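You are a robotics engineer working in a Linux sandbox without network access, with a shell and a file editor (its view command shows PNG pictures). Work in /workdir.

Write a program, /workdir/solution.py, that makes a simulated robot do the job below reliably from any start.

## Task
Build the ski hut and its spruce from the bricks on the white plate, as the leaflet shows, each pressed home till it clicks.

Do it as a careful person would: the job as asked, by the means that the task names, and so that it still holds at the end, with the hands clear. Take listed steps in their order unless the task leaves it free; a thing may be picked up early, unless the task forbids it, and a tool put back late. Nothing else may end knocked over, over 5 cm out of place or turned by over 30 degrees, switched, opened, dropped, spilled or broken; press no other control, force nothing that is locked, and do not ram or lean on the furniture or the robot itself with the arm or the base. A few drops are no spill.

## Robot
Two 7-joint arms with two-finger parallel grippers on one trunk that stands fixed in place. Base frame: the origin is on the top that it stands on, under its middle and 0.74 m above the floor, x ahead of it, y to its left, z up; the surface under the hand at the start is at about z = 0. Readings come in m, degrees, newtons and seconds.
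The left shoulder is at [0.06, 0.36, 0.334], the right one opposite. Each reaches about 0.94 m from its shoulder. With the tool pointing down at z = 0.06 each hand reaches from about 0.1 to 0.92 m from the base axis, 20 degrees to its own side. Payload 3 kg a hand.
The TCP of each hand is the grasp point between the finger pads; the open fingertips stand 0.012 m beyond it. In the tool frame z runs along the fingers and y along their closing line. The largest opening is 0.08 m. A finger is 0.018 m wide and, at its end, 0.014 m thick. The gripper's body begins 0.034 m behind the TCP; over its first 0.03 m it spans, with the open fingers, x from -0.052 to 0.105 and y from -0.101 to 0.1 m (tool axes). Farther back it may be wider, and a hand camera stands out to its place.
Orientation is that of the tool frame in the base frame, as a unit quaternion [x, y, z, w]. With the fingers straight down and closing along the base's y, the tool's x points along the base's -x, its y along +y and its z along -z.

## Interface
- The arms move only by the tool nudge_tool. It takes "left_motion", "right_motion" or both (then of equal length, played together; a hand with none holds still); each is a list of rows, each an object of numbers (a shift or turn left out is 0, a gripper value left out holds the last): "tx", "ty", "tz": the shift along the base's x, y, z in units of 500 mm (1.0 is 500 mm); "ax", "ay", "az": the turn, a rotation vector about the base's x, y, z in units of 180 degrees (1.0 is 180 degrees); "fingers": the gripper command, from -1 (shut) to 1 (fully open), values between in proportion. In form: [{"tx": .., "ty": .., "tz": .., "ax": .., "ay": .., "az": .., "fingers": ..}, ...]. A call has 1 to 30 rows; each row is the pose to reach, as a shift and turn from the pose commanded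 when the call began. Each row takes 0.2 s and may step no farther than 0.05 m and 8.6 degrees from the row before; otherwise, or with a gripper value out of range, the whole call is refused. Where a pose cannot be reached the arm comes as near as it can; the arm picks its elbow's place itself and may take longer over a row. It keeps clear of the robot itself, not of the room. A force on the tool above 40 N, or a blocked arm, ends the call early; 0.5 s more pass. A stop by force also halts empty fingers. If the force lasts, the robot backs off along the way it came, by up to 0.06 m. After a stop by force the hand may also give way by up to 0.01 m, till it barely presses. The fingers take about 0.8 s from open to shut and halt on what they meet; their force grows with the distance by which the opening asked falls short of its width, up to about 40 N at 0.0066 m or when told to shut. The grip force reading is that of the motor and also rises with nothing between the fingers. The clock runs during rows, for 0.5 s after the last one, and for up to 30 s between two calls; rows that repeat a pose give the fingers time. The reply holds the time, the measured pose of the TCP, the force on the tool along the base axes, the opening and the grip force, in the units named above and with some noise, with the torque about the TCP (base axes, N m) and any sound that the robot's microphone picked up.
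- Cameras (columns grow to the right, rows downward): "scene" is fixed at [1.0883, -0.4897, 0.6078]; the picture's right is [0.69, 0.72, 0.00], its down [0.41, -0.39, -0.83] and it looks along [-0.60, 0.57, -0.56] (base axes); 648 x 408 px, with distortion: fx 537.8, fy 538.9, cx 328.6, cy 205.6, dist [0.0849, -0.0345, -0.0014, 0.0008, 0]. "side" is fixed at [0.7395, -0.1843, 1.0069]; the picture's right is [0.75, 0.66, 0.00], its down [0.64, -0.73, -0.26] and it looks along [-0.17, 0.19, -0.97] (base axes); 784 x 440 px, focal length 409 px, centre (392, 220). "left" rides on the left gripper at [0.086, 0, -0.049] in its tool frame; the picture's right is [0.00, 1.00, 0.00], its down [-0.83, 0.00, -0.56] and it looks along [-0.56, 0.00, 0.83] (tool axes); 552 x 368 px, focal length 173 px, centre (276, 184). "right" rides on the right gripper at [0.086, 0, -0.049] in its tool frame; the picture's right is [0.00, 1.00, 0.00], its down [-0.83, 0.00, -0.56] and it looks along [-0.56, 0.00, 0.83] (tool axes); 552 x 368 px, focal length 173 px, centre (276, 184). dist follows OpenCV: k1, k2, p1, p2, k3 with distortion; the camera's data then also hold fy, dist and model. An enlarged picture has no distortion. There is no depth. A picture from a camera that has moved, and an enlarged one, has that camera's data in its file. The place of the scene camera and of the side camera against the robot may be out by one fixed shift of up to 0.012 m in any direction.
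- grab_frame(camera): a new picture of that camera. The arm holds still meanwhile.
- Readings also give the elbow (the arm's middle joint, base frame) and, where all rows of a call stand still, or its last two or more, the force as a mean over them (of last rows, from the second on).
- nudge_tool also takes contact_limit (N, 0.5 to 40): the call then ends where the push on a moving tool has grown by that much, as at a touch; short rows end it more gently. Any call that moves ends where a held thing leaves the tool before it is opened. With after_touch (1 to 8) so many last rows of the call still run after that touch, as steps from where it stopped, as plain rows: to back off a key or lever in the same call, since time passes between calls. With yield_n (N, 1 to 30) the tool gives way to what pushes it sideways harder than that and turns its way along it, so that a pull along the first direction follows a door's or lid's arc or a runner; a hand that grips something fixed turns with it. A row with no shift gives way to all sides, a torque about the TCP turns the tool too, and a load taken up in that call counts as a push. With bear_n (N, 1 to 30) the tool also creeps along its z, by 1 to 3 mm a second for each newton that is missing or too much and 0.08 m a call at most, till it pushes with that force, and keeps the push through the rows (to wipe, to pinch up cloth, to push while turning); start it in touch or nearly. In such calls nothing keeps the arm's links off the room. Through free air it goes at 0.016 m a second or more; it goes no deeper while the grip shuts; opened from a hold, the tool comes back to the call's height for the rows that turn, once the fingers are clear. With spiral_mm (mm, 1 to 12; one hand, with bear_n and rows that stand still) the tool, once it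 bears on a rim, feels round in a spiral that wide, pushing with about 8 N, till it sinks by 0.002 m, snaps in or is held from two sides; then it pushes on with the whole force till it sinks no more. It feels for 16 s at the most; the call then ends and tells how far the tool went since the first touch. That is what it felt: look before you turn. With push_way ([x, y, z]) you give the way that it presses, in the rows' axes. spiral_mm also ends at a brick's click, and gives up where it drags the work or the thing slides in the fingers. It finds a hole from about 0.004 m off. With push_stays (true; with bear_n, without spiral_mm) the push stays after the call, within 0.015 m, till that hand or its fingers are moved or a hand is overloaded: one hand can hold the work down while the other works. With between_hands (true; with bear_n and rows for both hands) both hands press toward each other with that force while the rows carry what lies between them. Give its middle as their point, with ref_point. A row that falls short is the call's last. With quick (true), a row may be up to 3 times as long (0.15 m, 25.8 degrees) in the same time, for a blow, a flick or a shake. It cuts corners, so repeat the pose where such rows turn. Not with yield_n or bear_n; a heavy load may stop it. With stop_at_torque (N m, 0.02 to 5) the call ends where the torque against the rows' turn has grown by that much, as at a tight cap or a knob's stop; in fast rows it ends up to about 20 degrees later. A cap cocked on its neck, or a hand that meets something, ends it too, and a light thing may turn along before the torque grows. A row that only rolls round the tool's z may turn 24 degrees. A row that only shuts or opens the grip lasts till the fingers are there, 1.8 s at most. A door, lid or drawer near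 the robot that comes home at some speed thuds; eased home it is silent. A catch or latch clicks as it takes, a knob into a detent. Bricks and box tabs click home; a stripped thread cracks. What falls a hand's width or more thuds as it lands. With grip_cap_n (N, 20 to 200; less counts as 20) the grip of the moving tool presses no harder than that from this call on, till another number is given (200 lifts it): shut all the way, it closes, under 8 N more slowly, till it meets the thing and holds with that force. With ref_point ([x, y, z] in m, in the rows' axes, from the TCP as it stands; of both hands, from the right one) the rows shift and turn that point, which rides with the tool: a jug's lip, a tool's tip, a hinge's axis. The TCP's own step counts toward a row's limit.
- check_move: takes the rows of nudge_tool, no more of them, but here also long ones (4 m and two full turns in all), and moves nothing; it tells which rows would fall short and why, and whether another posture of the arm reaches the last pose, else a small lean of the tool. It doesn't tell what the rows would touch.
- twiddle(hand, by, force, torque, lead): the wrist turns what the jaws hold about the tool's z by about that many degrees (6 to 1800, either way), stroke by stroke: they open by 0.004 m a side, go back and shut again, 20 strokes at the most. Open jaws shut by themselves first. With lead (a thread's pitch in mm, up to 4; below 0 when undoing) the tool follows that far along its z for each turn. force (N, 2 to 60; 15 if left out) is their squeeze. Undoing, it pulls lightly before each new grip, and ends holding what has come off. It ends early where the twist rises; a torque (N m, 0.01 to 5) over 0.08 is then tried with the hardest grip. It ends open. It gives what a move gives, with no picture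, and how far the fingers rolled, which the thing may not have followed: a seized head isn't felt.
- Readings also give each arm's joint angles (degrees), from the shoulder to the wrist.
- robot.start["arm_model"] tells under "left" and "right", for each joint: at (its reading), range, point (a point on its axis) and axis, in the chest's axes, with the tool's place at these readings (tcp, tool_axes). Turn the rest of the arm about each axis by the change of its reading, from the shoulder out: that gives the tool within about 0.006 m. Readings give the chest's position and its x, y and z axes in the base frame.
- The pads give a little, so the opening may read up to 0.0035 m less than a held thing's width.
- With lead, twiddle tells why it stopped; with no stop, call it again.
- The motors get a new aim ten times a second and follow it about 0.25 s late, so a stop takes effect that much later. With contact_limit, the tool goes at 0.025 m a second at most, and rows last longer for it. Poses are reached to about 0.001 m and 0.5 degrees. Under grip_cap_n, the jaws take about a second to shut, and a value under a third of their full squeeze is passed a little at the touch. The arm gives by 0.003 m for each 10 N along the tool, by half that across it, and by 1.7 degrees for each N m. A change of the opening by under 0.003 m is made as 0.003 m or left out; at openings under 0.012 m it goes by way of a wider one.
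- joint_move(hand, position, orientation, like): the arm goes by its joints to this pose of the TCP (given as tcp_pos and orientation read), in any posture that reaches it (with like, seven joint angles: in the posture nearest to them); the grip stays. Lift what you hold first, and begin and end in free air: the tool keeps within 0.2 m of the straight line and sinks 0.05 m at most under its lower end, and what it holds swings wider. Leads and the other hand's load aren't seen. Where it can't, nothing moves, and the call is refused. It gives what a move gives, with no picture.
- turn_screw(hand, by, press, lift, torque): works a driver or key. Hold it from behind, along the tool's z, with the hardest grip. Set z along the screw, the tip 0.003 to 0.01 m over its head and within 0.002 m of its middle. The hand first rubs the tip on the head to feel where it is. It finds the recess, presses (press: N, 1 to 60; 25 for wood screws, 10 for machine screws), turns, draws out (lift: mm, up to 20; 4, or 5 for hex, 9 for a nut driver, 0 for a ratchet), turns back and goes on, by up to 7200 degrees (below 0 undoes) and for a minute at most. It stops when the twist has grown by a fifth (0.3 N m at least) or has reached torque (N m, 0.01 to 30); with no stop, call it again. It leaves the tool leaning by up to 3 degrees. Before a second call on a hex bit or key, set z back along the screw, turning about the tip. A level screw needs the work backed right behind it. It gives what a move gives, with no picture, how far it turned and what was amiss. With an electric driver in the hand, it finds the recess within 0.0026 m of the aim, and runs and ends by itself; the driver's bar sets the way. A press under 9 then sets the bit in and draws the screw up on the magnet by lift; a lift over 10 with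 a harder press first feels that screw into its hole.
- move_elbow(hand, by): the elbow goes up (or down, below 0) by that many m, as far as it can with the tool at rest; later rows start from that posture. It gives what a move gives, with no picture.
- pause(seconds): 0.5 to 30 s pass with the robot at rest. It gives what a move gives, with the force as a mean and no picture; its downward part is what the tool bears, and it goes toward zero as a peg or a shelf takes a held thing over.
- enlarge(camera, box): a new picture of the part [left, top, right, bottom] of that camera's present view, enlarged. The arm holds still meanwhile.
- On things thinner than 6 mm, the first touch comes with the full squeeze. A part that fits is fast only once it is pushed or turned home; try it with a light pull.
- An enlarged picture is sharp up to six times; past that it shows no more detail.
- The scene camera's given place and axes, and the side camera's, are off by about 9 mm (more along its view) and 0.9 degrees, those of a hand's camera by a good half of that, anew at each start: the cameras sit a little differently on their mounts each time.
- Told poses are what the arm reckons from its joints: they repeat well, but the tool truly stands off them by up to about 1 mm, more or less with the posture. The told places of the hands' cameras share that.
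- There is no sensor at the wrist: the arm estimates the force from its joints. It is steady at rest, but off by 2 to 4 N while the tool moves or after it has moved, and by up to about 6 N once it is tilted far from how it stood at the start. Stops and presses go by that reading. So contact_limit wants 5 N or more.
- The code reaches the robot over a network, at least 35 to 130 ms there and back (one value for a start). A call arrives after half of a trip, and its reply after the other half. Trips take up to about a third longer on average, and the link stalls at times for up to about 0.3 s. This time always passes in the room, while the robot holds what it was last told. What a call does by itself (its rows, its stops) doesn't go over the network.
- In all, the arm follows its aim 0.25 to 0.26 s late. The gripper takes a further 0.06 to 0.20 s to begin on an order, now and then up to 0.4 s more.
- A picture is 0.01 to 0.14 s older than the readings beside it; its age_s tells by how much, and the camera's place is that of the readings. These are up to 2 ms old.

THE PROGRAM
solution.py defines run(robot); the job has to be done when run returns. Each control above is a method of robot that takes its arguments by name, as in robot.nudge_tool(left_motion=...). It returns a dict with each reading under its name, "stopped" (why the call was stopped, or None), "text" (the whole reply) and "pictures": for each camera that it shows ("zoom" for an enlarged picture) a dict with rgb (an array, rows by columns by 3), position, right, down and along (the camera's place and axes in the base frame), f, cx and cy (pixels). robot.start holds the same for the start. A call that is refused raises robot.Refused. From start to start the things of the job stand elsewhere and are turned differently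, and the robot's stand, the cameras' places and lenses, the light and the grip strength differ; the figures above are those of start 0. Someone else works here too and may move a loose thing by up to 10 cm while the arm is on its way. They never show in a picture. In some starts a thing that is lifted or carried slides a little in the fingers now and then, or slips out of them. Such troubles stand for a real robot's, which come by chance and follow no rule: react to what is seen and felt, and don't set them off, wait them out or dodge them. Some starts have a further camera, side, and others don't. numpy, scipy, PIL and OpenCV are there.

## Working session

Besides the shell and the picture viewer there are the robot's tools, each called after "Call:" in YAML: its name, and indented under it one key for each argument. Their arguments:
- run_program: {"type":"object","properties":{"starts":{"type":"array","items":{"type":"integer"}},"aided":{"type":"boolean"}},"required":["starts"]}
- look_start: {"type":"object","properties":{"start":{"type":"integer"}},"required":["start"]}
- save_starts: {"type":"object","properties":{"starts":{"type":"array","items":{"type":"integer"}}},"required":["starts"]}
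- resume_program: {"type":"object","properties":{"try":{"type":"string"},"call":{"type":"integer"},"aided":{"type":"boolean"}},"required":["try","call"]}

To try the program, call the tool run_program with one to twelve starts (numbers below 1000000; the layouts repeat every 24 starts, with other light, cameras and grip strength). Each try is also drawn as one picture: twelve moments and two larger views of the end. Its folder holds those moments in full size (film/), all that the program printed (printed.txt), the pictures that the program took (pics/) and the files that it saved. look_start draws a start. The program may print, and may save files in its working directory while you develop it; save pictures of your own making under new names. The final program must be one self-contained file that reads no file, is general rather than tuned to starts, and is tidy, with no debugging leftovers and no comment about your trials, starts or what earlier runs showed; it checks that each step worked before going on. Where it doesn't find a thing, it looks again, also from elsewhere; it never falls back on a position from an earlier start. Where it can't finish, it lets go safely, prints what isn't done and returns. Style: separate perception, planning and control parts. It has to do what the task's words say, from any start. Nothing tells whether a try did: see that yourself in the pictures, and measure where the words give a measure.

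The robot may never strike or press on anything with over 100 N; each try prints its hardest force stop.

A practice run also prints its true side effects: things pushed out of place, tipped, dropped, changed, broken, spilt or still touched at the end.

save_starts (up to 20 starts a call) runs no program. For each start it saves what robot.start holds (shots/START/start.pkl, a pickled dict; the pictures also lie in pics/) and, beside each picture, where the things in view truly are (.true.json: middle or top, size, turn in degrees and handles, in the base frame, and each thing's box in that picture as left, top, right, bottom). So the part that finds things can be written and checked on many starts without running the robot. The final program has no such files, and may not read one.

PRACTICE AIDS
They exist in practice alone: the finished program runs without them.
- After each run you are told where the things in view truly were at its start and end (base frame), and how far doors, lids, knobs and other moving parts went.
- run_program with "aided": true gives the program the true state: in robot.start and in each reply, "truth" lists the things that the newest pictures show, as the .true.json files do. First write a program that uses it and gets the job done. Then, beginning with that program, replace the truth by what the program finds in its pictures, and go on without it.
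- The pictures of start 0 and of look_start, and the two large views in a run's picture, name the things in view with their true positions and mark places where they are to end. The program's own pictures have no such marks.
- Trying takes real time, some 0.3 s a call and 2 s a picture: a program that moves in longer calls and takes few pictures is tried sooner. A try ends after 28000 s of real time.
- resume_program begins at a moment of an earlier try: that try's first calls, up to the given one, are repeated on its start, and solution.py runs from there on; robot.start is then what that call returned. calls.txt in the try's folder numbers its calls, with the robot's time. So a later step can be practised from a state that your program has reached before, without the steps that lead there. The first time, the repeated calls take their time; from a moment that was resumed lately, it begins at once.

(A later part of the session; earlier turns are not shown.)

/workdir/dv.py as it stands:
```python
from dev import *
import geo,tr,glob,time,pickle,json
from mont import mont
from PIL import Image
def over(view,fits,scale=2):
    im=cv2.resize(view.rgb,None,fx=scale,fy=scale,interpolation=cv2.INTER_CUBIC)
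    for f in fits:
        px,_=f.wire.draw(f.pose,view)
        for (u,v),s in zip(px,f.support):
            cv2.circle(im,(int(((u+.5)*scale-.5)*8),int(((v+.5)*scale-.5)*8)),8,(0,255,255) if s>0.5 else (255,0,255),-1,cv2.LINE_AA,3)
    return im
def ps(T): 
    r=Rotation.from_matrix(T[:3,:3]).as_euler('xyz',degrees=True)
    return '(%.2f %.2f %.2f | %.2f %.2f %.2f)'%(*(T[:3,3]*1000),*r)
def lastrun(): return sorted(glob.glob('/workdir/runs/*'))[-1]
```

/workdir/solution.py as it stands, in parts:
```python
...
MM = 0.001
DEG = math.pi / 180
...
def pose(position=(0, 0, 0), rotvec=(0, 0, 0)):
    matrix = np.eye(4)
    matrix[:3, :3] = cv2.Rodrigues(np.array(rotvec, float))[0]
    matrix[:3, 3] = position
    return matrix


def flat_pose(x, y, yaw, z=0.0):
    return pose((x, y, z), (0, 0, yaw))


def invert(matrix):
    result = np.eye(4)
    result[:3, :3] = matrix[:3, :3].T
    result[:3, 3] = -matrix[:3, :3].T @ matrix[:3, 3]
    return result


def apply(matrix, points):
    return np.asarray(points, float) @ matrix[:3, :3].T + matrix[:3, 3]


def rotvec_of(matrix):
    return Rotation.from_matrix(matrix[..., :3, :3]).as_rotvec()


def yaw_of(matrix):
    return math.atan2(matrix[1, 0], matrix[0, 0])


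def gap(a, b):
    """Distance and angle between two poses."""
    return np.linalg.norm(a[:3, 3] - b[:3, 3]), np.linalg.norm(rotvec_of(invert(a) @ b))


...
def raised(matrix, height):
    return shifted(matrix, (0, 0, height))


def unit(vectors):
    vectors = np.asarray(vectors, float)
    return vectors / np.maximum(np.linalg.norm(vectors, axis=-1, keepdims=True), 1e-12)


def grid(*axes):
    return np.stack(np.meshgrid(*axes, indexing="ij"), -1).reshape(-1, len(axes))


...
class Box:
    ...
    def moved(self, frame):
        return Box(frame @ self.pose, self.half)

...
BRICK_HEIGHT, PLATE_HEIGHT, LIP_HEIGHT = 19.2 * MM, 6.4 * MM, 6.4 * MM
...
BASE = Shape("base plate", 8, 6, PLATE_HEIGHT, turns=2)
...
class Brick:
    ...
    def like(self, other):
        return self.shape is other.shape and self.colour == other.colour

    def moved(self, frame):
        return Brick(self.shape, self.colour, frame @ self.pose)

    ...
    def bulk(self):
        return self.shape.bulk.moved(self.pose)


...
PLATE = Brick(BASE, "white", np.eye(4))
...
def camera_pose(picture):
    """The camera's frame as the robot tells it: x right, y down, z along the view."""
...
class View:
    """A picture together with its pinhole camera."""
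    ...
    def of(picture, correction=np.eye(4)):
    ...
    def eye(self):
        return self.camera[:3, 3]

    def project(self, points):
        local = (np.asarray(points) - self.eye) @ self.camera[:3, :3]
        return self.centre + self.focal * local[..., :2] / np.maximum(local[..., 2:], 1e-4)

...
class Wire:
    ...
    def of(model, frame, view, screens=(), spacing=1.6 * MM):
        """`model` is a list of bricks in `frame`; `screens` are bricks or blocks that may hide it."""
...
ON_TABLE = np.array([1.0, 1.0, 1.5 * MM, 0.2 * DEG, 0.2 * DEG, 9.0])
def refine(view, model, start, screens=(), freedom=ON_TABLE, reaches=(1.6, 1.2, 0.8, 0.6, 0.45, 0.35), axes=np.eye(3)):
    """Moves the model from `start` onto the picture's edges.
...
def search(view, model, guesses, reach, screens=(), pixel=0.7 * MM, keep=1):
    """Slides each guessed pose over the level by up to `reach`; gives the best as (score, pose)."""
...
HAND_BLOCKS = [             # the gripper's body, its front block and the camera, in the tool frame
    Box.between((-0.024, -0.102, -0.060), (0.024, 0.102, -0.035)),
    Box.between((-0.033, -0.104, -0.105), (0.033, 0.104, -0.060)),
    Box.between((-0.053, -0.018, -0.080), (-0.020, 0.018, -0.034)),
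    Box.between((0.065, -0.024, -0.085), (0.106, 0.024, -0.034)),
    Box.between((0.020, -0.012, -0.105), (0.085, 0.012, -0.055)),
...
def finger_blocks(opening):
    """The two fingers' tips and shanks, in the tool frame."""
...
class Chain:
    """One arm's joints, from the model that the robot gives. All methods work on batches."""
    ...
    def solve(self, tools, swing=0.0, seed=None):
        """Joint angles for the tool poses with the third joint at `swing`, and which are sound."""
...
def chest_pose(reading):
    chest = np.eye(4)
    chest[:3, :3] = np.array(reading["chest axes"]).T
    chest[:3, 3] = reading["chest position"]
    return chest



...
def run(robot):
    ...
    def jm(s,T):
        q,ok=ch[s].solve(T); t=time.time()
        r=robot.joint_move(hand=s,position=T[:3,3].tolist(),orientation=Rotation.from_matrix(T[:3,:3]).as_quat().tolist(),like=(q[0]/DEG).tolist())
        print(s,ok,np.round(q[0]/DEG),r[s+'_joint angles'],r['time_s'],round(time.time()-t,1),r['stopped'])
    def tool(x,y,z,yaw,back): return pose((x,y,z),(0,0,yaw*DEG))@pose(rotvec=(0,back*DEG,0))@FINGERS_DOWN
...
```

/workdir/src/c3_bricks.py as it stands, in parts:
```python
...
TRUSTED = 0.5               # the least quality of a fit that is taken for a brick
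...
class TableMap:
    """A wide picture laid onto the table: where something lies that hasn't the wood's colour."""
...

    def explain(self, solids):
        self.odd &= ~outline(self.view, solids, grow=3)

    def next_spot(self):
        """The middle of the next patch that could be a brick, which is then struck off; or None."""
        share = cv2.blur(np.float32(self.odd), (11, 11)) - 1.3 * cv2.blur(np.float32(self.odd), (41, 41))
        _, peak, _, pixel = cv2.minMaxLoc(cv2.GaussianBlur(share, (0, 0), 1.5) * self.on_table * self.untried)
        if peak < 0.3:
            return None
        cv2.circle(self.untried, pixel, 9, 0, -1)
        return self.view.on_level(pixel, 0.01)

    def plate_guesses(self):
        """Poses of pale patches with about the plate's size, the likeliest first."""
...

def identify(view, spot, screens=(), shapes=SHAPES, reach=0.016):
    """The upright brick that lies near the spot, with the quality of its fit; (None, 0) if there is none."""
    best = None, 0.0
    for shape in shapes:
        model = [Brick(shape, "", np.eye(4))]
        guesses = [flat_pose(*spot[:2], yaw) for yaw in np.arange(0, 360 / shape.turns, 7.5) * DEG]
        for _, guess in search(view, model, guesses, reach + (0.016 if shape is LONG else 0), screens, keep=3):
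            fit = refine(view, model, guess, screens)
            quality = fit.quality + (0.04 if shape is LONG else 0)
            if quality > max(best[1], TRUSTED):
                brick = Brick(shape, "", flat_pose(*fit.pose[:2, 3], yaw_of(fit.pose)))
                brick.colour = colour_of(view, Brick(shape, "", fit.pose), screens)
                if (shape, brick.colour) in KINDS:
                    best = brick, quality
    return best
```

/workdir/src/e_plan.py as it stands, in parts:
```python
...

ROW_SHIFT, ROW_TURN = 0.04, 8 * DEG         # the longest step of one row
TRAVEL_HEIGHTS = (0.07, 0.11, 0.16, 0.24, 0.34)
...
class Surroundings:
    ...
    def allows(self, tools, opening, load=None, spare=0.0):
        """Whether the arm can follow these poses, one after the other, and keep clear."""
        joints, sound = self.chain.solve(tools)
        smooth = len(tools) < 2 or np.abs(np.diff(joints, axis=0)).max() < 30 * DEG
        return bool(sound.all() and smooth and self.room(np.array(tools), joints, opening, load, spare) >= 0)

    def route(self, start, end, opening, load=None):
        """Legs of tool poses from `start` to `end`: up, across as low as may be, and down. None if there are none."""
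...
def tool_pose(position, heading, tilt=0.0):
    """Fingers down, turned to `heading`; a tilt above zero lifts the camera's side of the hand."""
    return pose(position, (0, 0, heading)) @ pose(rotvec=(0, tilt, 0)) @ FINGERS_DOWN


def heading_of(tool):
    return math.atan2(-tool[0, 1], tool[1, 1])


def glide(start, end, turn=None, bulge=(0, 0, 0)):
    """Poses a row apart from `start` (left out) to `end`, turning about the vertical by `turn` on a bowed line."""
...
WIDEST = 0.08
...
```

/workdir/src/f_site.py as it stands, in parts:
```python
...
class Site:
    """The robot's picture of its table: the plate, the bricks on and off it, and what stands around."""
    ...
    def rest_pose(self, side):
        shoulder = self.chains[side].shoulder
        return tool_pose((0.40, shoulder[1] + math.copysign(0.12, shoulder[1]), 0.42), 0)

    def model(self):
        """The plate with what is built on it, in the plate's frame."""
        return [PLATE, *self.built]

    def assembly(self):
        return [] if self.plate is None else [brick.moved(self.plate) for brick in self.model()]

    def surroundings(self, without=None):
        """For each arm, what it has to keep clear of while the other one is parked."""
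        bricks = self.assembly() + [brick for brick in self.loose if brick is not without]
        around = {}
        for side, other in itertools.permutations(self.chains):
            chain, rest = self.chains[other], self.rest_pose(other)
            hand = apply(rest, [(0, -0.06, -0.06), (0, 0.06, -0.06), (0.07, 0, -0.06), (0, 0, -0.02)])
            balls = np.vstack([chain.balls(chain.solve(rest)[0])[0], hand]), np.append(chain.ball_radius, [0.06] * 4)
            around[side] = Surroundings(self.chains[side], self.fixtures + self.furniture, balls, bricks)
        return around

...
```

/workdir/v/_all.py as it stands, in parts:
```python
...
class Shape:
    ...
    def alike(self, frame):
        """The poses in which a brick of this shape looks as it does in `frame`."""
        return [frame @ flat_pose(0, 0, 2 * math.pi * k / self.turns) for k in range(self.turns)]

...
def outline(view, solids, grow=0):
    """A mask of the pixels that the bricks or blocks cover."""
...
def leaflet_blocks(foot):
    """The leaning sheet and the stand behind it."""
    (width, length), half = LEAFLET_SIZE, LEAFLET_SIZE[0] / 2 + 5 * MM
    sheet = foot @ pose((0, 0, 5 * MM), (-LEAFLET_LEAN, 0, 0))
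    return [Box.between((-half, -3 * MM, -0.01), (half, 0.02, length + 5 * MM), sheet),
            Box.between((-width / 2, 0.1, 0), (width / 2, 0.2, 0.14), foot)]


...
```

View /workdir/v/a.png

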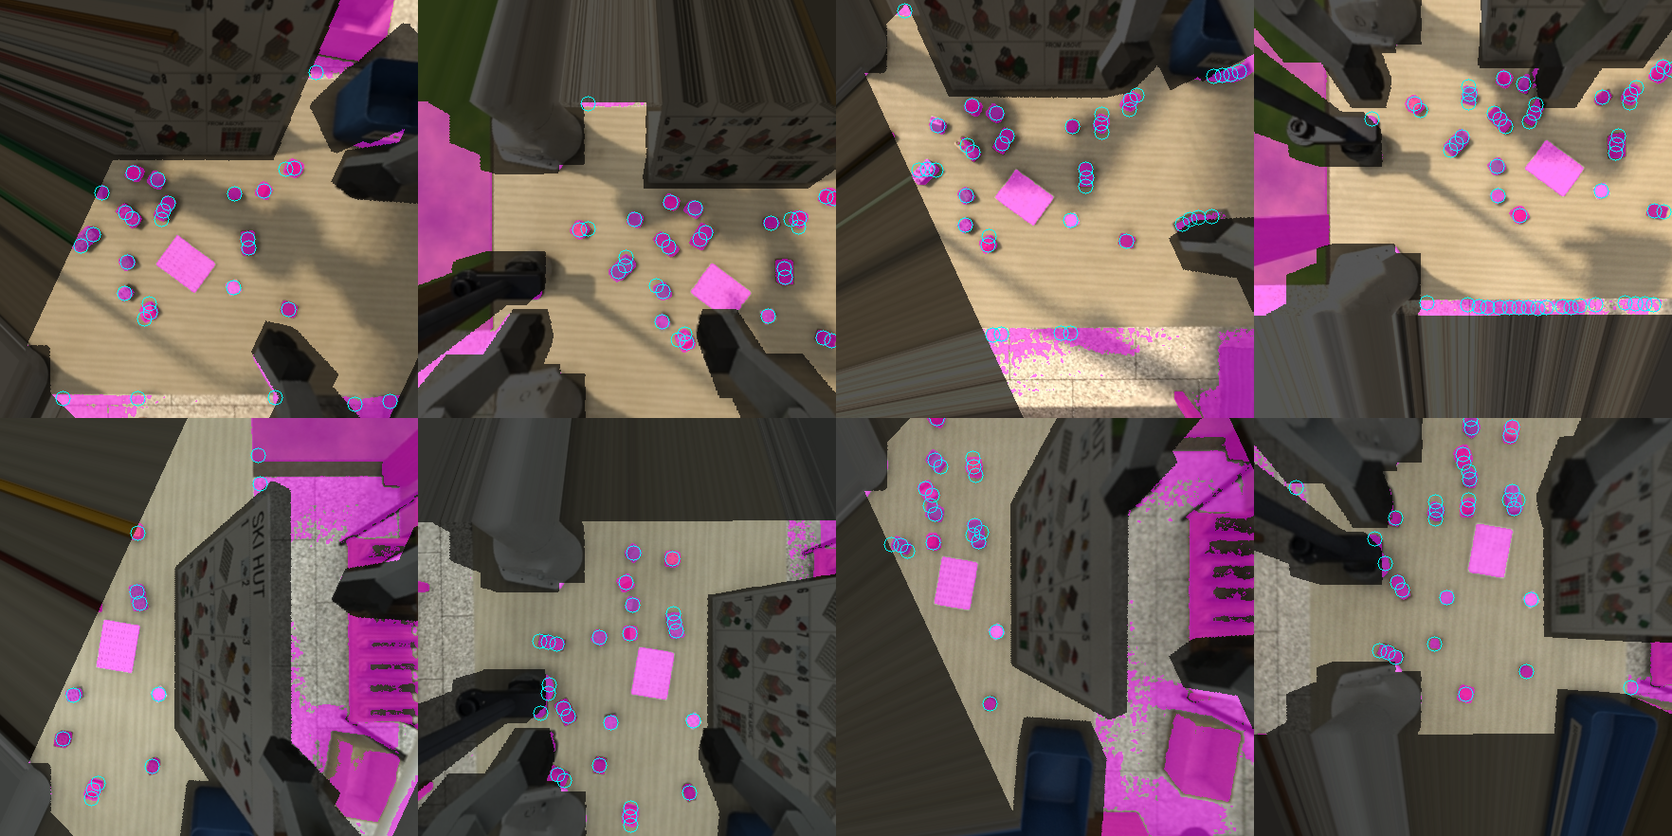

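```bash
cd /workdir && python - <<'EOF'
s=open('src/c3_bricks.py').read()
s=s.replace('''        share = cv2.blur(np.float32(self.odd), (11, 11)) - 1.3 * cv2.blur(np.float32(self.odd), (41, 41))
''','''        odd, seen = np.float32(self.odd), np.float32(self.seen)
        share = cv2.blur(odd, (11, 11)) - 1.3 * cv2.blur(odd, (41, 41)) / np.maximum(cv2.blur(seen, (41, 41)), 0.1)
''')
s=s.replace('''    def explain(self''','''    def is_bare(self, brick):
        """Whether the map shows nothing but wood where the brick should be."""
        patch = outline(self.view, [brick])
        return patch.sum() > 60 and self.seen[patch].mean() > 0.9 and self.odd[patch].mean() < 0.2

    def explain(self''')
s+='''def locate(view, model, guess, reach, swing, screens=(), freedom=ON_TABLE):
    """The best fit of the model within `reach` of the guess and turned by `swing` at most."""
    radius = max(np.linalg.norm(brick.bulk.corners()[:, :2], axis=1).max() for brick in model)
    count = math.ceil(swing * radius / (2 * MM))
    guesses = [guess @ flat_pose(0, 0, yaw) for yaw in np.linspace(-swing, swing, 2 * count + 1)]
    fits = [refine(view, model, start, screens, freedom)
            for _, start in search(view, model, guesses, reach, screens, keep=3)]
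    return max(fits, key=lambda fit: fit.quality)


def calibrate(sightings, plate):
    """The error of a hand camera's mount, the plate's pose and the misfit that is left.

    Each sighting is the camera's pose as told, and the plate's pose as seen in the camera's frame.
    """
    corners = grid(*[(-h, h) for h in BASE.half], [PLATE_HEIGHT])

    def misfits(x):
        for camera, seen in sightings:
            a = apply(invert(camera @ pose(x[:3], x[3:6])) @ flat_pose(*x[6:]), corners)
            b = apply(seen, corners)
            yield (a[:, :2] / a[:, 2:] * b[:, 2:] - b[:, :2]).ravel() / (1 + 30 * b[0, 2] ** 2)

    def residuals(x):
        return np.concatenate([x[:3] / (6 * MM), x[3:6] / (0.8 * DEG), *(m / (0.2 * MM) for m in misfits(x))])

    start = [0, 0, 0, 0, 0, 0, *plate[:2, 3], yaw_of(plate)]
    x = least_squares(residuals, start, loss="soft_l1", x_scale=[MM] * 3 + [0.01] * 3 + [MM, MM, 0.01]).x
    return pose(x[:3], x[3:6]), flat_pose(*x[6:]), max(np.abs(m).max() for m in misfits(x))


'''
open('src/c3_bricks.py','w').write(s)
s=open('src/e_plan.py').read()
s=s.replace("ROW_SHIFT, ROW_TURN = 0.04, 8 * DEG  ","ROW_SHIFT, ROW_TURN = 0.04, 7.5 * DEG")
open('src/e_plan.py','w').write(s)
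EOF
cat > src/g_arm.py <<'EOF'
# ======================================================================================
# Control: one arm, its fingers and its camera
# ======================================================================================

class Hindered(Exception):
    """A step didn't come out as planned."""


class Link:
    """The line to the robot; it keeps the newest readings."""

    def __init__(self, robot):
        self.robot, self.reading = robot, robot.start

    def call(self, control, **arguments):
        try:
            reply = getattr(self.robot, control)(**arguments)
        except self.robot.Refused as refusal:
            raise Hindered(f"{control} was refused: {refusal}") from refusal
        if "left_tcp_pos" in reply:
            self.reading = reply
        return reply


class Arm:
    MOST_ROWS = 20

    def __init__(self, link, side):
        self.link, self.side = link, side
        self.chain = Chain(link.reading["arm_model"][side], chest_pose(link.reading))
        self.lens = link.reading["pictures"][side]
        self.mount = invert(self.tool) @ camera_pose(self.lens)
        self.correction = np.eye(4)         # from the camera's pose as told to its true one

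    def read(self, name):
        return np.array(self.link.reading[f"{self.side}_{name}"], float)

    @property
    def tool(self):
        return pose(self.read("tcp_pos"), Rotation.from_quat(self.read("orientation")).as_rotvec())

    @property
    def opening(self):
        return float(self.read("opening"))

    # ---- motion

    def send(self, steps, opening=None, **options):
        """Plays rows of (shift, rotation vector), each counted from the pose commanded so far."""
        rows = [dict(zip(("tx", "ty", "tz", "ax", "ay", "az"), np.append(np.divide(shift, 0.5), np.divide(turn, math.pi)).tolist()))
                for shift, turn in steps]
        if opening is not None:
            rows[0]["fingers"] = float(np.clip(2 * opening / WIDEST - 1, -1, 1))
        return self.link.call("nudge_tool", **{f"{self.side}_motion": rows}, **options)

    def follow(self, poses, opening=None, **options):
        """Moves through the poses; raises Hindered if the arm is stopped or falls short."""
        for first in range(0, len(poses), self.MOST_ROWS):
            start, part = self.tool, poses[first:first + self.MOST_ROWS]
            part = glide(start, part[0])[:-1] + part
            reply = self.send([(p[:3, 3] - start[:3, 3], rotvec_of(p @ invert(start))) for p in part], opening, **options)
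            if reply["stopped"]:
                raise Hindered(f"the {self.side} arm was stopped: {reply['stopped']}")
            distance, angle = gap(self.tool, part[-1])
            if distance > 6 * MM or angle > 3 * DEG:
                raise Hindered(f"the {self.side} arm fell short by {distance / MM:.0f} mm")

    def go(self, target, opening=None, **options):
        self.follow(glide(self.tool, target), opening, **options)

    def set_fingers(self, opening):
        self.send([((0, 0, 0), (0, 0, 0))], opening)

    def right_elbow(self):
        """Brings the elbow back over the arm's plane, where the planner expects it."""
        (wanted,), _ = self.chain.solve(self.tool)
        if abs(self.read("joint angles")[2] * DEG - wanted[2]) > 25 * DEG:
            self.link.call("move_elbow", hand=self.side, by=0.2)

    # ---- camera

    def _view(self, picture):
        blocks = finger_blocks(self.opening) + HAND_BLOCKS[:1]
        return View.of(picture, self.correction, [block.moved(self.tool) for block in blocks])

    def look(self):
        return self._view(self.link.call("grab_frame", camera=self.side)["pictures"][self.side])

    def look_at(self, point, radius):
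        """An enlarged view of what lies within `radius` of the point."""
        size = np.array(self.lens["rgb"].shape[1::-1])
        wide = View(self.lens["rgb"], self.tool @ self.mount @ self.correction, self.lens["f"], size / 2)
        pixels = wide.project(point + radius * np.vstack([np.eye(3), -np.eye(3)]) * (1, 1, 0.5))
        half = size / 2 * np.clip((np.ptp(pixels, axis=0) / size).max(), 1 / 6, 1)
        middle = np.clip((pixels.min(0) + pixels.max(0)) / 2, half, size - half)
        box = np.rint([*(middle - half), *(middle + half)]).astype(int).tolist()
        return self._view(self.link.call("enlarge", camera=self.side, box=box)["pictures"]["zoom"])


EOF
cat > src/h_job.py <<'EOF'
# ======================================================================================
# Control: looking over the site
# ======================================================================================

LOOKOUT_HEIGHT = 0.38
LOOKOUTS = [(0.62, 0.06, -25), (0.25, 0.10, -90)]          # x, y and heading of the left hand; the right one mirrors them
MORE_LOOKOUTS = [(0.30, 0.22, 0), (0.66, 0.22, 40), (0.42, -0.12, -60), (0.50, 0.0, -150)]
UNCALIBRATED = np.array([1.0, 1.0, 8 * MM, 1.5 * DEG, 1.5 * DEG, 9.0])


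class Crew:
    """The two arms at their site: one moves at a time, along planned routes."""

    def __init__(self, robot):
        self.link = Link(robot)
        self.arms = {side: Arm(self.link, side) for side in ("left", "right")}
        self.site = Site({side: arm.chain for side, arm in self.arms.items()})

    def get_ready(self):
        for side, arm in self.arms.items():
            arm.go(raised(arm.tool, self.site.rest_pose(side)[2, 3] - arm.tool[2, 3]), WIDEST)
            arm.go(self.site.rest_pose(side))

    def park(self):
        side = self.site.working
        if side:
            self.travel(self.arms[side], self.site.rest_pose(side))
            self.site.working = None

    def use(self, side):
        if self.site.working != side:
            self.park()
            self.site.working = side
        return self.arms[side]

    def travel(self, arm, target, opening=None, load=None):
        around = self.site.surroundings()[arm.side]
        legs = around.route(arm.tool, target, max(arm.opening, opening or 0), load)
        if legs is None:
            raise Hindered(f"the {arm.side} arm has no clear way")
        for leg in legs:
            arm.follow(leg, opening if leg is legs[-1] or leg[-1][2, 3] < leg[0][2, 3] + MM else None)
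        arm.right_elbow()


class Surveyor:
    """Fills in the site from the hand cameras."""

    def __init__(self, crew):
        self.crew, self.site = crew, crew.site
        self.sightings = {side: [] for side in crew.arms}

    def tour(self, lookouts, sides=None):
        """Brings a hand to each of the lookouts that it can reach, and yields its arm there."""
        for side in sides or sorted(self.crew.arms, key=lambda side: side != self.site.working):
            sense = 1 if side == "left" else -1
            for x, y, heading in lookouts:
                arm = self.crew.use(side)
                try:
                    self.crew.travel(arm, tool_pose((x, sense * y, LOOKOUT_HEIGHT), sense * heading * DEG, 20 * DEG), WIDEST)
                except Hindered as trouble:
                    print(f"A lookout is passed over: {trouble}.")
                    continue
                yield arm

    def survey(self):
        """Finds the furniture and the plate, calibrates the cameras and then finds the bricks."""
        views = []
        for arm in self.tour(LOOKOUTS):
            views.append((arm, arm.look()))
            self.sight_plate(arm, views[-1][1])
        self.map_room([view for _, view in views])
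        for arm in self.tour(MORE_LOOKOUTS) if self.site.plate is None else ():
            if self.sight_plate(arm, arm.look()):
                break
        if self.site.plate is None:
            raise Hindered("the white plate isn't found")
        for side in sorted(self.crew.arms, key=lambda side: side != self.site.working):
            self.calibrate_camera(self.crew.use(side))
            for arm in self.tour(LOOKOUTS, [side]):
                self.scan(arm)
        for arm, view in views:
            view.camera = view.camera @ arm.correction
        self.map_room([view for _, view in views])

    def map_room(self, views):
        foot, score = find_leaflet(views)
        leaflet = leaflet_blocks(foot)
        self.site.furniture = leaflet + find_bins(views, leaflet + self.site.fixtures)
        self.site.ground += list(apply(foot, [(-0.2, 0, 0), (0.2, 0, 0)])[:, :2])
        self.site.ground += [chain.shoulder[:2] for chain in self.site.chains.values()]

    def sight_plate(self, arm, view):
        """Looks for the bare plate from afar and notes the sighting for the camera's calibration."""
        for guess in TableMap(view, self.site.fixtures).plate_guesses()[:3]:
            close = arm.look_at(guess[:3, 3], 0.1)
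            fit = locate(close, [PLATE], guess, 0.012, 6 * DEG, freedom=UNCALIBRATED)
            if fit.quality > TRUSTED:
                self.note_plate(arm, close, fit)
                return True
        return False

    def note_plate(self, arm, view, fit):
        known = fit.pose if self.site.plate is None else self.site.plate
        frame = min(BASE.alike(fit.pose), key=lambda frame: gap(frame, known)[1])
        self.sightings[arm.side].append((view.camera @ invert(arm.correction), invert(view.camera) @ frame))
        self.site.plate = flat_pose(*frame[:2, 3], yaw_of(frame))

    def calibration_poses(self, arm):
        """Four poses close over the plate, with the hand turned as differently as it can be."""
        around, options = self.site.surroundings()[arm.side], []
        outward = self.site.plate[:3, 3] - arm.chain.shoulder
        outward[2] = 0
        spot = self.site.plate[:3, 3] - unit(outward) * max(0, np.linalg.norm(outward) - 0.74)
        for turn in range(12):
            for height in (0.09, 0.14, 0.2):
                tool = tool_pose(spot + (0, 0, height), turn * 30 * DEG)
                tool = tool @ pose((0, 0.03 * (-1) ** turn, 0))
                if around.allows([tool], WIDEST, spare=0.015):
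                    options.append((arm.chain.solve(tool)[0][0, 6], tool))
                    break
        options.sort(key=lambda option: option[0])
        return [options[k][1] for k in np.unique(np.linspace(0.5, len(options) - 1, 4).astype(int))] if options else []

    def calibrate_camera(self, arm):
        sightings = self.sightings[arm.side]
        for tool in self.calibration_poses(arm):
            if sightings:
                arm.correction, self.site.plate, misfit = calibrate(sightings, self.site.plate)
            self.crew.travel(arm, tool, WIDEST)
            view = arm.look_at(self.site.plate[:3, 3], 0.085)
            fit = locate(view, [PLATE], self.site.plate, 0.012, 2 * DEG, freedom=UNCALIBRATED)
            if fit.quality > TRUSTED:
                self.note_plate(arm, view, fit)
        arm.correction, self.site.plate, misfit = calibrate(sightings, self.site.plate)

    def scan(self, arm):
        """Brings the list of loose bricks up to date with what this hand's camera sees."""
        site = self.site
        table = TableMap(arm.look(), site.fixtures + site.furniture + site.assembly())
        site.loose = [brick for brick in site.loose if not table.is_bare(brick)]
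        table.explain(site.loose)
        for _ in range(40):
            spot = table.next_spot()
            if spot is None or not site.missing():
                return
            brick, _ = identify(arm.look_at(spot, 0.055), spot, site.assembly())
            if brick:
                site.note(brick)
                table.explain([brick])


EOF
python - <<'EOF'
s=open('/workdir/src/f_site.py').read()
s=s.replace('''    def surroundings(''','''    def missing(self):
        """The open seats for which no loose brick is known."""
        spare, seats = list(self.loose), []
        for seat in (seat for seat in SEATS if seat not in self.built):
            brick = next((brick for brick in spare if brick.like(seat)), None)
            spare.remove(brick) if brick else seats.append(seat)
        return seats

    def note(self, brick):
        """Enters a brick that was just seen, in place of any that was thought to lie there."""
        self.loose = [other for other in self.loose if gap(other.pose, brick.pose)[0] > 0.024] + [brick]
        self.ground.append(brick.pose[:2, 3])

    def surroundings(''')
open('/workdir/src/f_site.py','w').write(s+'\n\n')
for f in ('a_head','b_parts','c1_view','c2_room','c3_bricks','d_kin','e_plan','f_site','g_arm','h_job'):
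    p=f'/workdir/src/{f}.py';s=open(p).read().rstrip('\n')+'\n\n\n';open(p,'w').write(s)
EOF
cat > dev_log.py <<'EOF'
# ---- development logging (not part of the final program)
import pickle,time,traceback
LOG={'views':[],'fits':[],'notes':[]};T0=time.time();CUR={}
def ps(T):
    r=Rotation.from_matrix(T[:3,:3]).as_euler('xyz',degrees=True)
    return '(%.2f %.2f %.2f | %.2f %.2f %.2f)'%(*(T[:3,3]*1000),*r)
def say(*a):
    LOG['notes'].append('%6.1f v%d '%(CUR['link'].reading['time_s'] if 'link' in CUR else 0,len(LOG['views'])-1)+' '.join(str(x) for x in a))
_view0=Arm._view
def _view1(self,picture):
    v=_view0(self,picture);v.index=len(LOG['views']);CUR['link']=self.link
    LOG['views'].append(dict(side=self.side,jpg=cv2.imencode('.jpg',v.rgb,[1,97,cv2.IMWRITE_JPEG_SAMPLING_FACTOR,cv2.IMWRITE_JPEG_SAMPLING_FACTOR_444])[1],camera=v.camera.copy(),told=camera_pose(picture),focal=v.focal,centre=v.centre,tool=self.tool,opening=self.opening,t=self.link.reading['time_s'],truth=self.link.reading.get('truth')))
    return v
Arm._view=_view1
def mdl(m): return [(b.shape.name,b.colour,b.pose.copy()) if isinstance(b,Brick) else ('box',b.half,b.pose) for b in m]
_locate0=locate
def locate(view,model,guess,*a,**k):
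    f=_locate0(view,model,guess,*a,**k)
    LOG['fits'].append(dict(view=view.index,model=mdl(model),guess=guess.copy(),pose=f.pose.copy(),q=f.quality))
    say('locate',model[0],len(model),ps(f.pose),'q %.2f'%f.quality);return f
_identify0=identify
def identify(view,spot,*a,**k):
    t=time.process_time();b,q=_identify0(view,spot,*a,**k)
    LOG['fits'].append(dict(view=view.index,spot=spot.copy(),model=mdl([Brick(b.shape,b.colour,np.eye(4))]) if b else None,pose=b.pose.copy() if b else None,q=q))
    say('identify',np.round(spot[:2],3),b,ps(b.pose) if b else '','q %.2f cpu %.1f'%(q,time.process_time()-t));return b,q
_cal0=calibrate
def calibrate(s,p):
    r=_cal0(s,p);say('calibrate',len(s),ps(r[0]),ps(r[1]),'misfit %.2f'%(r[2]*1000));return r
_fl0=find_leaflet
def find_leaflet(v):
    r=_fl0(v);say('leaflet',ps(r[0]),round(r[1],2));return r
_fb0=find_bins
def find_bins(*a):
    r=_fb0(*a);say('bins',[(ps(b.pose),np.round(b.half,3).tolist()) for b in r]);return r
_tr0=Crew.travel
def _tr1(self,arm,target,*a,**k):
    CUR['link']=self.link;CUR['site']=self.site
    try: return _tr0(self,arm,target,*a,**k)
    finally: say('travel',arm.side,np.round(target[:3,3],3),round(heading_of(target)/DEG),'q',np.round(arm.read('joint angles')).astype(int).tolist(),'want',np.round(arm.chain.solve(target)[0][0]/DEG).astype(int).tolist())
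Crew.travel=_tr1
def finish():
    s=CUR.get('site')
    if s: LOG['site']=dict(plate=s.plate,loose=mdl(s.loose),furniture=mdl(s.furniture),built=[SEATS.index(b) for b in s.built])
    pickle.dump(LOG,open('log.pkl','wb'));open('notes.txt','w').write('\n'.join(LOG['notes'])+'\n')
    print('real %.0f s, cpu %.0f s, %d views'%(time.time()-T0,time.process_time(),len(LOG['views'])))
EOF
cat > exp_tail.py <<'EOF'
def run(robot):
    try:
        crew=Crew(robot);crew.get_ready();sv=Surveyor(crew);sv.survey()
        print('missing',[str(s) for s in crew.site.missing()],len(crew.site.loose))
        crew.park()
    except Exception: print(traceback.format_exc()[-700:])
    finish()
EOF
cat src/*.py dev_log.py exp_tail.py > solution.py; python -c "import solution"
```

```text
(no output)
```

Call:
run_program:
  starts: [15,5]

```text
start 15: the program ran to its end; ended at 94 s after 68 calls; force stops 0; side effects: none; picture: runs/009_start15/film.png
truly, at the start (base frame, m): white base plate middle [0.565, 0.047, 0.005], turned 74.0 degrees; brown two-by-four brick middle [0.471, 0.155, 0.012], turned -177.0 degrees; brown two-by-two brick middle [0.733, 0.163, 0.012], turned 166.0 degrees; yellow two-by-two brick middle [0.423, 0.032, 0.012], turned 101.0 degrees; brown two-by-four brick middle [0.225, 0.089, 0.012], turned -125.0 degrees; brown two-by-four brick middle [0.761, -0.001, 0.012], turned 52.0 degrees; red two-by-two sloped brick middle [0.418, -0.116, 0.012], turned 16.0 degrees; red two-by-two sloped brick middle [0.423, -0.044, 0.012], turned -163.0 degrees; red two-by-two sloped brick middle [0.564, 0.164, 0.012], turned 110.0 degrees; red two-by-two sloped brick middle [0.732, 0.101, 0.012], turned -157.0 degrees; grey two-by-two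 brick middle [0.834, 0.196, 0.012], turned 85.0 degrees; white two-by-two building plate middle [0.872, -0.115, 0.005], turned 18.0 degrees; brown round brick middle [0.683, 0.013, 0.012], turned 7.0 degrees; green two-by-four brick middle [0.281, -0.174, 0.012], turned -1.0 degrees; green two-by-two sloped brick middle [0.179, 0.314, 0.012], turned 25.0 degrees; green two-by-two sloped brick middle [0.234, -0.05, 0.012], turned 7.0 degrees
truly, at the end (base frame, m): white base plate middle [0.565, 0.047, 0.005], turned 74.0 degrees; brown two-by-four brick middle [0.471, 0.155, 0.012], turned -177.0 degrees; brown two-by-two brick middle [0.733, 0.163, 0.012], turned 166.0 degrees; yellow two-by-two brick middle [0.423, 0.032, 0.012], turned 101.0 degrees; brown two-by-four brick middle [0.225, 0.089, 0.012], turned -125.0 degrees; brown two-by-four brick middle [0.761, -0.001, 0.012], turned 52.0 degrees; red two-by-two sloped brick middle [0.418, -0.116, 0.012], turned 16.0 degrees; red two-by-two sloped brick middle [0.423, -0.044, 0.012], turned -163.0 degrees; red two-by-two sloped brick middle [0.564, 0.164, 0.012], turned 110.0 degrees; red two-by-two sloped brick middle [0.732, 0.101, 0.012], turned -157.0 degrees; grey two-by-two brick middle [0.834, 0.196, 0.012], turned 85.0 degrees; white two-by-two building plate middle [0.872, -0.115, 0.005], turned 18.0 degrees; brown round brick middle [0.683, 0.013, 0.012], turned 7.0 degrees; green two-by-four brick middle [0.281, -0.174, 0.012], turned -1.0 degrees; green two-by-two sloped brick middle [0.179, 0.314, 0.012], turned 25.0 degrees; green two-by-two sloped brick middle [0.234, -0.05, 0.012], turned 7.0 degrees
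missing [] 16
real 94 s, cpu 10 s, 39 views

start 5: the program ran to its end; ended at 93 s after 69 calls; force stops 0; side effects: none; picture: runs/009_start5/film.png
truly, at the start (base frame, m): white base plate middle [0.438, 0.075, 0.005], turned 2.0 degrees; brown two-by-four brick middle [0.656, -0.219, 0.012], turned 55.0 degrees; brown two-by-two brick middle [0.595, 0.113, 0.012], turned -146.0 degrees; yellow two-by-two brick middle [0.212, -0.092, 0.012], turned 164.0 degrees; brown two-by-four brick middle [0.216, -0.001, 0.012], turned 51.0 degrees; brown two-by-four brick middle [0.803, -0.01, 0.012], turned -119.0 degrees; red two-by-two sloped brick middle [0.413, -0.022, 0.012], turned 111.0 degrees; red two-by-two sloped brick middle [0.299, 0.049, 0.012], turned -130.0 degrees; red two-by-two sloped brick middle [0.551, 0.167, 0.012], turned -4.0 degrees; red two-by-two sloped brick middle [0.475, -0.044, 0.012], turned -25.0 degrees; grey two-by-two brick middle [0.613, 0.18, 0.012], turned -135.0 degrees; white two-by-two building plate middle [0.701, 0.007, 0.005], turned 176.0 degrees; brown round brick middle [0.571, 0.033, 0.012], turned 174.0 degrees; green two-by-four brick middle [0.116, -0.053, 0.012], turned 46.0 degrees; green two-by-two sloped brick middle [0.213, 0.281, 0.012], turned 50.0 degrees; green two-by-two sloped brick middle [0.246, 0.17, 0.012], turned -151.0 degrees
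truly, at the end (base frame, m): white base plate middle [0.438, 0.075, 0.005], turned 2.0 degrees; brown two-by-four brick middle [0.656, -0.219, 0.012], turned 55.0 degrees; brown two-by-two brick middle [0.595, 0.113, 0.012], turned -146.0 degrees; yellow two-by-two brick middle [0.212, -0.092, 0.012], turned 164.0 degrees; brown two-by-four brick middle [0.216, -0.001, 0.012], turned 51.0 degrees; brown two-by-four brick middle [0.803, -0.01, 0.012], turned -119.0 degrees; red two-by-two sloped brick middle [0.413, -0.022, 0.012], turned 111.0 degrees; red two-by-two sloped brick middle [0.299, 0.049, 0.012], turned -130.0 degrees; red two-by-two sloped brick middle [0.551, 0.167, 0.012], turned -4.0 degrees; red two-by-two sloped brick middle [0.475, -0.044, 0.012], turned -25.0 degrees; grey two-by-two brick middle [0.613, 0.18, 0.012], turned -135.0 degrees; white two-by-two building plate middle [0.701, 0.007, 0.005], turned 176.0 degrees; brown round brick middle [0.571, 0.033, 0.012], turned 174.0 degrees; green two-by-four brick middle [0.116, -0.053, 0.012], turned 46.0 degrees; green two-by-two sloped brick middle [0.213, 0.281, 0.012], turned 50.0 degrees; green two-by-two sloped brick middle [0.246, 0.17, 0.012], turned -151.0 degrees
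missing [] 16
real 91 s, cpu 9 s, 36 views
```

```bash
cd /workdir && cut -c1-150 runs/009_start15/notes.txt; grep -E "calibrate|leaflet|bins" runs/009_start5/notes.txt | cut -c1-170
```

```text
  11.1 v-1 travel left [0.62 0.06 0.38] -25 q [22, 31, 8, 65, -3, 104, 5] want [28, 31, 0, 65, 1, 104, 3]
  11.1 v1 locate white base plate 1 (568.06 49.77 -4.86 | 0.03 0.22 -105.28) q 0.88
  14.3 v1 travel left [0.25 0.1  0.38] -90 q [39, -33, 18, 140, -2, 88, -37] want [60, -31, 0, 140, -10, 89, -28]
  14.3 v3 locate white base plate 1 (570.82 49.73 -5.48 | -0.03 -0.05 -105.28) q 0.73
  18.1 v3 travel left [0.4  0.48 0.42] 0 q [-1, -37, -15, 139, -9, 77, -11] want [-19, -36, 0, 140, 0, 76, -19]
  22.0 v3 travel right [ 0.62 -0.06  0.38] 25 q [21, 31, 10, 66, -3, 104, 5] want [28, 31, 0, 65, 1, 104, 3]
  22.0 v5 locate white base plate 1 (565.89 41.27 0.60 | 0.25 -0.09 -105.86) q 0.83
  25.1 v5 travel right [ 0.25 -0.1   0.38] 90 q [37, -33, 19, 140, -2, 88, -38] want [60, -31, 0, 140, -10, 89, -28]
  25.1 v7 locate white base plate 1 (570.35 45.36 -0.36 | -0.03 0.06 -105.80) q 0.84
  25.1 v7 leaflet (525.00 235.00 0.00 | 0.00 0.00 1.00) 0.39
  25.1 v7 bins [('(1002.00 346.00 57.50 | 0.00 0.00 90.00)', [0.08, 0.112, 0.058])]
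  25.1 v7 calibrate 2 (2.60 0.58 0.72 | -0.09 0.12 0.14) (565.83 45.49 0.00 | 0.00 0.00 -105.95) misfit 0.04
  32.5 v7 travel right [0.596 0.03  0.09 ] -120 q [27, 39, 10, 100, -9, 42, -198] want [36, 38, 0, 101, 0, 41, -204]
  32.5 v8 locate white base plate 1 (563.36 48.12 -0.52 | 0.47 -0.27 -105.80) q 0.78
  32.5 v8 calibrate 3 (5.69 1.93 0.85 | 0.10 -0.10 -0.02) (565.08 46.24 0.00 | 0.00 0.00 -105.83) misfit 0.12
  36.0 v8 travel right [0.585 0.071 0.09 ] 150 q [45, 41, -6, 96, 5, 43, -114] want [39, 41, 0, 96, 0, 43, -111]
  36.0 v9 locate white base plate 1 (564.40 46.30 0.05 | 0.13 -0.09 -105.81) q 0.91
  36.0 v9 calibrate 4 (5.01 1.74 0.75 | 0.08 -0.01 -0.09) (564.77 46.51 0.00 | 0.00 0.00 -105.74) misfit 0.12
  39.2 v9 travel right [0.544 0.06  0.09 ] 60 q [63, 38, -23, 106, 22, 40, -32] want [41, 35, 0, 106, 0, 39, -19]
  39.2 v10 locate white base plate 1 (565.14 46.81 0.22 | -0.00 0.02 -105.67) q 0.85
  39.2 v10 calibrate 5 (5.05 1.36 0.79 | 0.01 -0.02 -0.05) (564.96 46.62 0.00 | 0.00 0.00 -105.77) misfit 0.15
  45.1 v10 travel right [0.596 0.06  0.09 ] -60 q [45, 41, -8, 96, 8, 44, 94] want [38, 41, 0, 96, 0, 43, 98]
  45.1 v11 locate white base plate 1 (564.87 46.50 0.06 | 0.23 -0.01 -105.75) q 0.87
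  45.1 v11 calibrate 6 (5.13 1.38 0.81 | 0.03 -0.04 -0.06) (564.94 46.57 0.00 | 0.00 0.00 -105.77) misfit 0.15
  49.1 v11 travel right [ 0.62 -0.06  0.38] 25 q [25, 32, 5, 64, -1, 104, 4] want [28, 31, 0, 65, 1, 104, 3]
  49.1 v13 identify [ 0.424 -0.044] red slope (422.34 -44.49 0.00 | 0.00 0.00 -163.13) q 0.89 cpu 0.3
  49.1 v14 identify [ 0.869 -0.114] white flat 2x2 (872.36 -114.91 0.00 | 0.00 0.00 17.70) q 0.71 cpu 0.3
  49.1 v15 identify [ 0.417 -0.116] red slope (417.36 -116.82 0.00 | 0.00 0.00 15.81) q 0.86 cpu 0.3
  49.1 v16 identify [0.422 0.031] yellow 2x2 (422.00 31.23 0.00 | 0.00 0.00 11.10) q 0.88 cpu 0.3
  49.1 v17 identify [0.337 0.044] green 2x2 (337.39 44.27 0.00 | 0.00 0.00 52.40) q 0.83 cpu 0.3
  49.1 v18 identify [0.837 0.199] grey 2x2 (833.62 197.29 0.00 | 0.00 0.00 85.22) q 0.87 cpu 0.3
  49.1 v19 identify [0.564 0.161] red slope (563.13 163.69 0.00 | 0.00 0.00 110.06) q 0.82 cpu 0.3
  49.1 v20 identify [0.732 0.099] red slope (732.02 101.88 0.00 | 0.00 0.00 -156.81) q 0.80 cpu 0.3
  49.1 v21 identify [0.732 0.161] brown 2x2 (733.12 163.29 0.00 | 0.00 0.00 76.40) q 0.82 cpu 0.3
  49.1 v22 identify [ 0.304 -0.171] green 2x4 (280.60 -175.39 0.00 | 0.00 0.00 -1.21) q 0.93 cpu 0.3
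  49.1 v23 identify [0.182 0.309] green slope (177.98 313.19 0.00 | 0.00 0.00 25.89) q 0.80 cpu 0.3
  49.1 v24 identify [ 0.759 -0.004] brown 2x4 (761.71 -0.34 0.00 | 0.00 0.00 51.72) q 0.91 cpu 0.3
  49.1 v25 identify [0.467 0.154] brown 2x4 (470.56 155.18 0.00 | 0.00 0.00 3.42) q 0.88 cpu 0.3
  49.1 v26 identify [ 0.244 -0.049] None  q 0.00 cpu 0.3
  49.1 v27 identify [ 0.919 -0.589] None  q 0.00 cpu 0.3
  49.1 v28 identify [0.684 0.014] brown round (683.44 12.59 0.00 | 0.00 0.00 6.75) q 0.79 cpu 0.3
  49.1 v29 identify [0.234 0.074] brown 2x4 (222.82 88.42 0.00 | 0.00 0.00 55.20) q 0.87 cpu 0.3
  49.1 v30 identify [0.192 0.441] None  q 0.00 cpu 0.2
  59.0 v30 travel right [ 0.25 -0.1   0.38] 90 q [41, -33, 16, 140, -3, 87, -36] want [60, -31, 0, 140, -10, 89, -28]
  59.0 v32 identify [ 0.235 -0.051] green slope (234.19 -50.37 0.00 | 0.00 0.00 7.49) q 0.89 cpu 0.3
  62.8 v32 travel right [ 0.4  -0.48  0.42] 0 q [1, -38, -16, 139, -10, 78, -10] want [-19, -36, 0, 140, 0, 76, -19]
  62.8 v32 calibrate 2 (-1.07 1.78 -3.76 | -0.11 0.03 -0.00) (569.22 48.37 0.00 | 0.00 0.00 -105.25) misfit 0.03
  70.4 v32 travel left [0.58  0.073 0.09 ] 150 q [35, 29, -6, 118, 6, 34, -185] want [29, 29, 0, 118, 0, 34, -181]
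  70.4 v33 locate white base plate 1 (562.66 43.86 -0.90 | 0.07 0.30 -105.38) q 0.86
  70.4 v33 calibrate 3 (-4.33 0.66 -5.49 | -0.08 -0.11 0.62) (565.88 46.17 0.00 | 0.00 0.00 -105.94) misfit 0.02
  73.9 v33 travel left [0.591 0.032 0.09 ] -120 q [55, 36, -24, 110, 22, 39, -102] want [32, 33, 0, 110, 0, 37, -88]
  73.9 v34 locate white base plate 1 (566.05 46.48 0.27 | 0.06 -0.12 -106.02) q 0.82
  73.9 v34 calibrate 4 (-4.56 0.94 -5.22 | -0.01 -0.07 0.64) (565.82 46.34 0.00 | 0.00 0.00 -106.01) misfit 0.11
  78.4 v34 travel left [0.55  0.021 0.09 ] -30 q [61, 32, -26, 116, 24, 36, -11] want [35, 29, 0, 117, 0, 34, 5]
  78.4 v35 locate white base plate 1 (566.08 46.61 0.17 | 0.11 -0.07 -105.97) q 0.88
  78.4 v35 calibrate 5 (-4.77 0.78 -5.15 | -0.01 -0.05 0.65) (565.90 46.49 0.00 | 0.00 0.00 -105.98) misfit 0.13
  83.5 v35 travel left [0.539 0.062 0.09 ] 60 q [39, 25, -7, 124, 6, 31, 88] want [32, 25, 0, 124, 0, 31, 92]
  83.5 v36 locate white base plate 1 (565.62 46.34 -0.26 | 0.15 -0.03 -105.97) q 0.85
  83.5 v36 calibrate 6 (-4.82 0.82 -5.17 | -0.02 -0.04 0.60) (565.83 46.45 0.00 | 0.00 0.00 -105.93) misfit 0.17
  86.9 v36 travel left [0.62 0.06 0.38] -25 q [24, 30, 6, 66, -2, 104, 4] want [28, 31, 0, 65, 1, 104, 3]
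  90.4 v37 travel left [0.25 0.1  0.38] -90 q [40, -32, 16, 140, -3, 88, -36] want [60, -31, 0, 140, -10, 89, -28]
  90.4 v38 leaflet (525.00 235.00 0.00 | 0.00 0.00 0.00) 0.4
  90.4 v38 bins [('(1010.00 342.00 57.50 | 0.00 0.00 90.00)', [0.084, 0.12, 0.058])]
  94.5 v38 travel left [0.4  0.48 0.42] 0 q [0, -38, -16, 140, -10, 78, -10] want [-19, -36, 0, 140, 0, 76, -19]
  22.4 v7 leaflet (517.50 230.00 0.00 | 0.00 0.00 0.00) 0.37
  22.4 v7 bins [('(1010.00 334.00 57.50 | 0.00 0.00 0.00)', [0.12, 0.084, 0.058])]
  22.4 v7 calibrate 2 (0.34 0.45 4.01 | -0.41 -0.06 -0.08) (438.73 75.56 0.00 | 0.00 0.00 -178.10) misfit 0.04
  29.0 v8 calibrate 3 (-1.44 -1.29 4.43 | -0.51 0.18 -0.16) (437.75 74.72 0.00 | 0.00 0.00 -177.87) misfit 0.07
  32.2 v9 calibrate 4 (-0.50 -1.86 4.26 | -0.60 0.04 -0.04) (438.47 74.83 0.00 | 0.00 0.00 -178.06) misfit 0.11
  36.5 v10 calibrate 5 (-0.63 -2.00 4.24 | -0.62 0.05 0.01) (438.51 74.97 0.00 | 0.00 0.00 -178.11) misfit 0.10
  42.0 v11 calibrate 6 (-0.65 -1.99 4.20 | -0.62 0.05 0.02) (438.53 74.99 0.00 | 0.00 0.00 -178.12) misfit 0.12
  58.6 v29 calibrate 2 (-0.87 0.33 -4.60 | 0.12 -0.16 -0.14) (436.04 76.41 0.00 | 0.00 0.00 -178.52) misfit 0.03
  66.2 v30 calibrate 3 (1.72 0.82 -5.66 | -0.09 -0.24 -0.57) (438.09 75.72 0.00 | 0.00 0.00 -178.12) misfit 0.02
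  70.2 v31 calibrate 4 (1.93 0.21 -5.67 | -0.18 -0.28 -0.61) (438.13 75.35 0.00 | 0.00 0.00 -178.08) misfit 0.11
  74.9 v32 calibrate 5 (1.85 0.23 -5.63 | -0.17 -0.26 -0.61) (438.13 75.39 0.00 | 0.00 0.00 -178.07) misfit 0.09
  80.0 v33 calibrate 6 (1.84 0.30 -5.60 | -0.16 -0.26 -0.61) (438.09 75.36 0.00 | 0.00 0.00 -178.07) misfit 0.12
  87.2 v35 leaflet (525.00 237.50 0.00 | 0.00 0.00 0.00) 0.4
  87.2 v35 bins [('(1008.32 339.11 57.50 | 0.00 0.00 86.42)', [0.086, 0.12, 0.058])]
```

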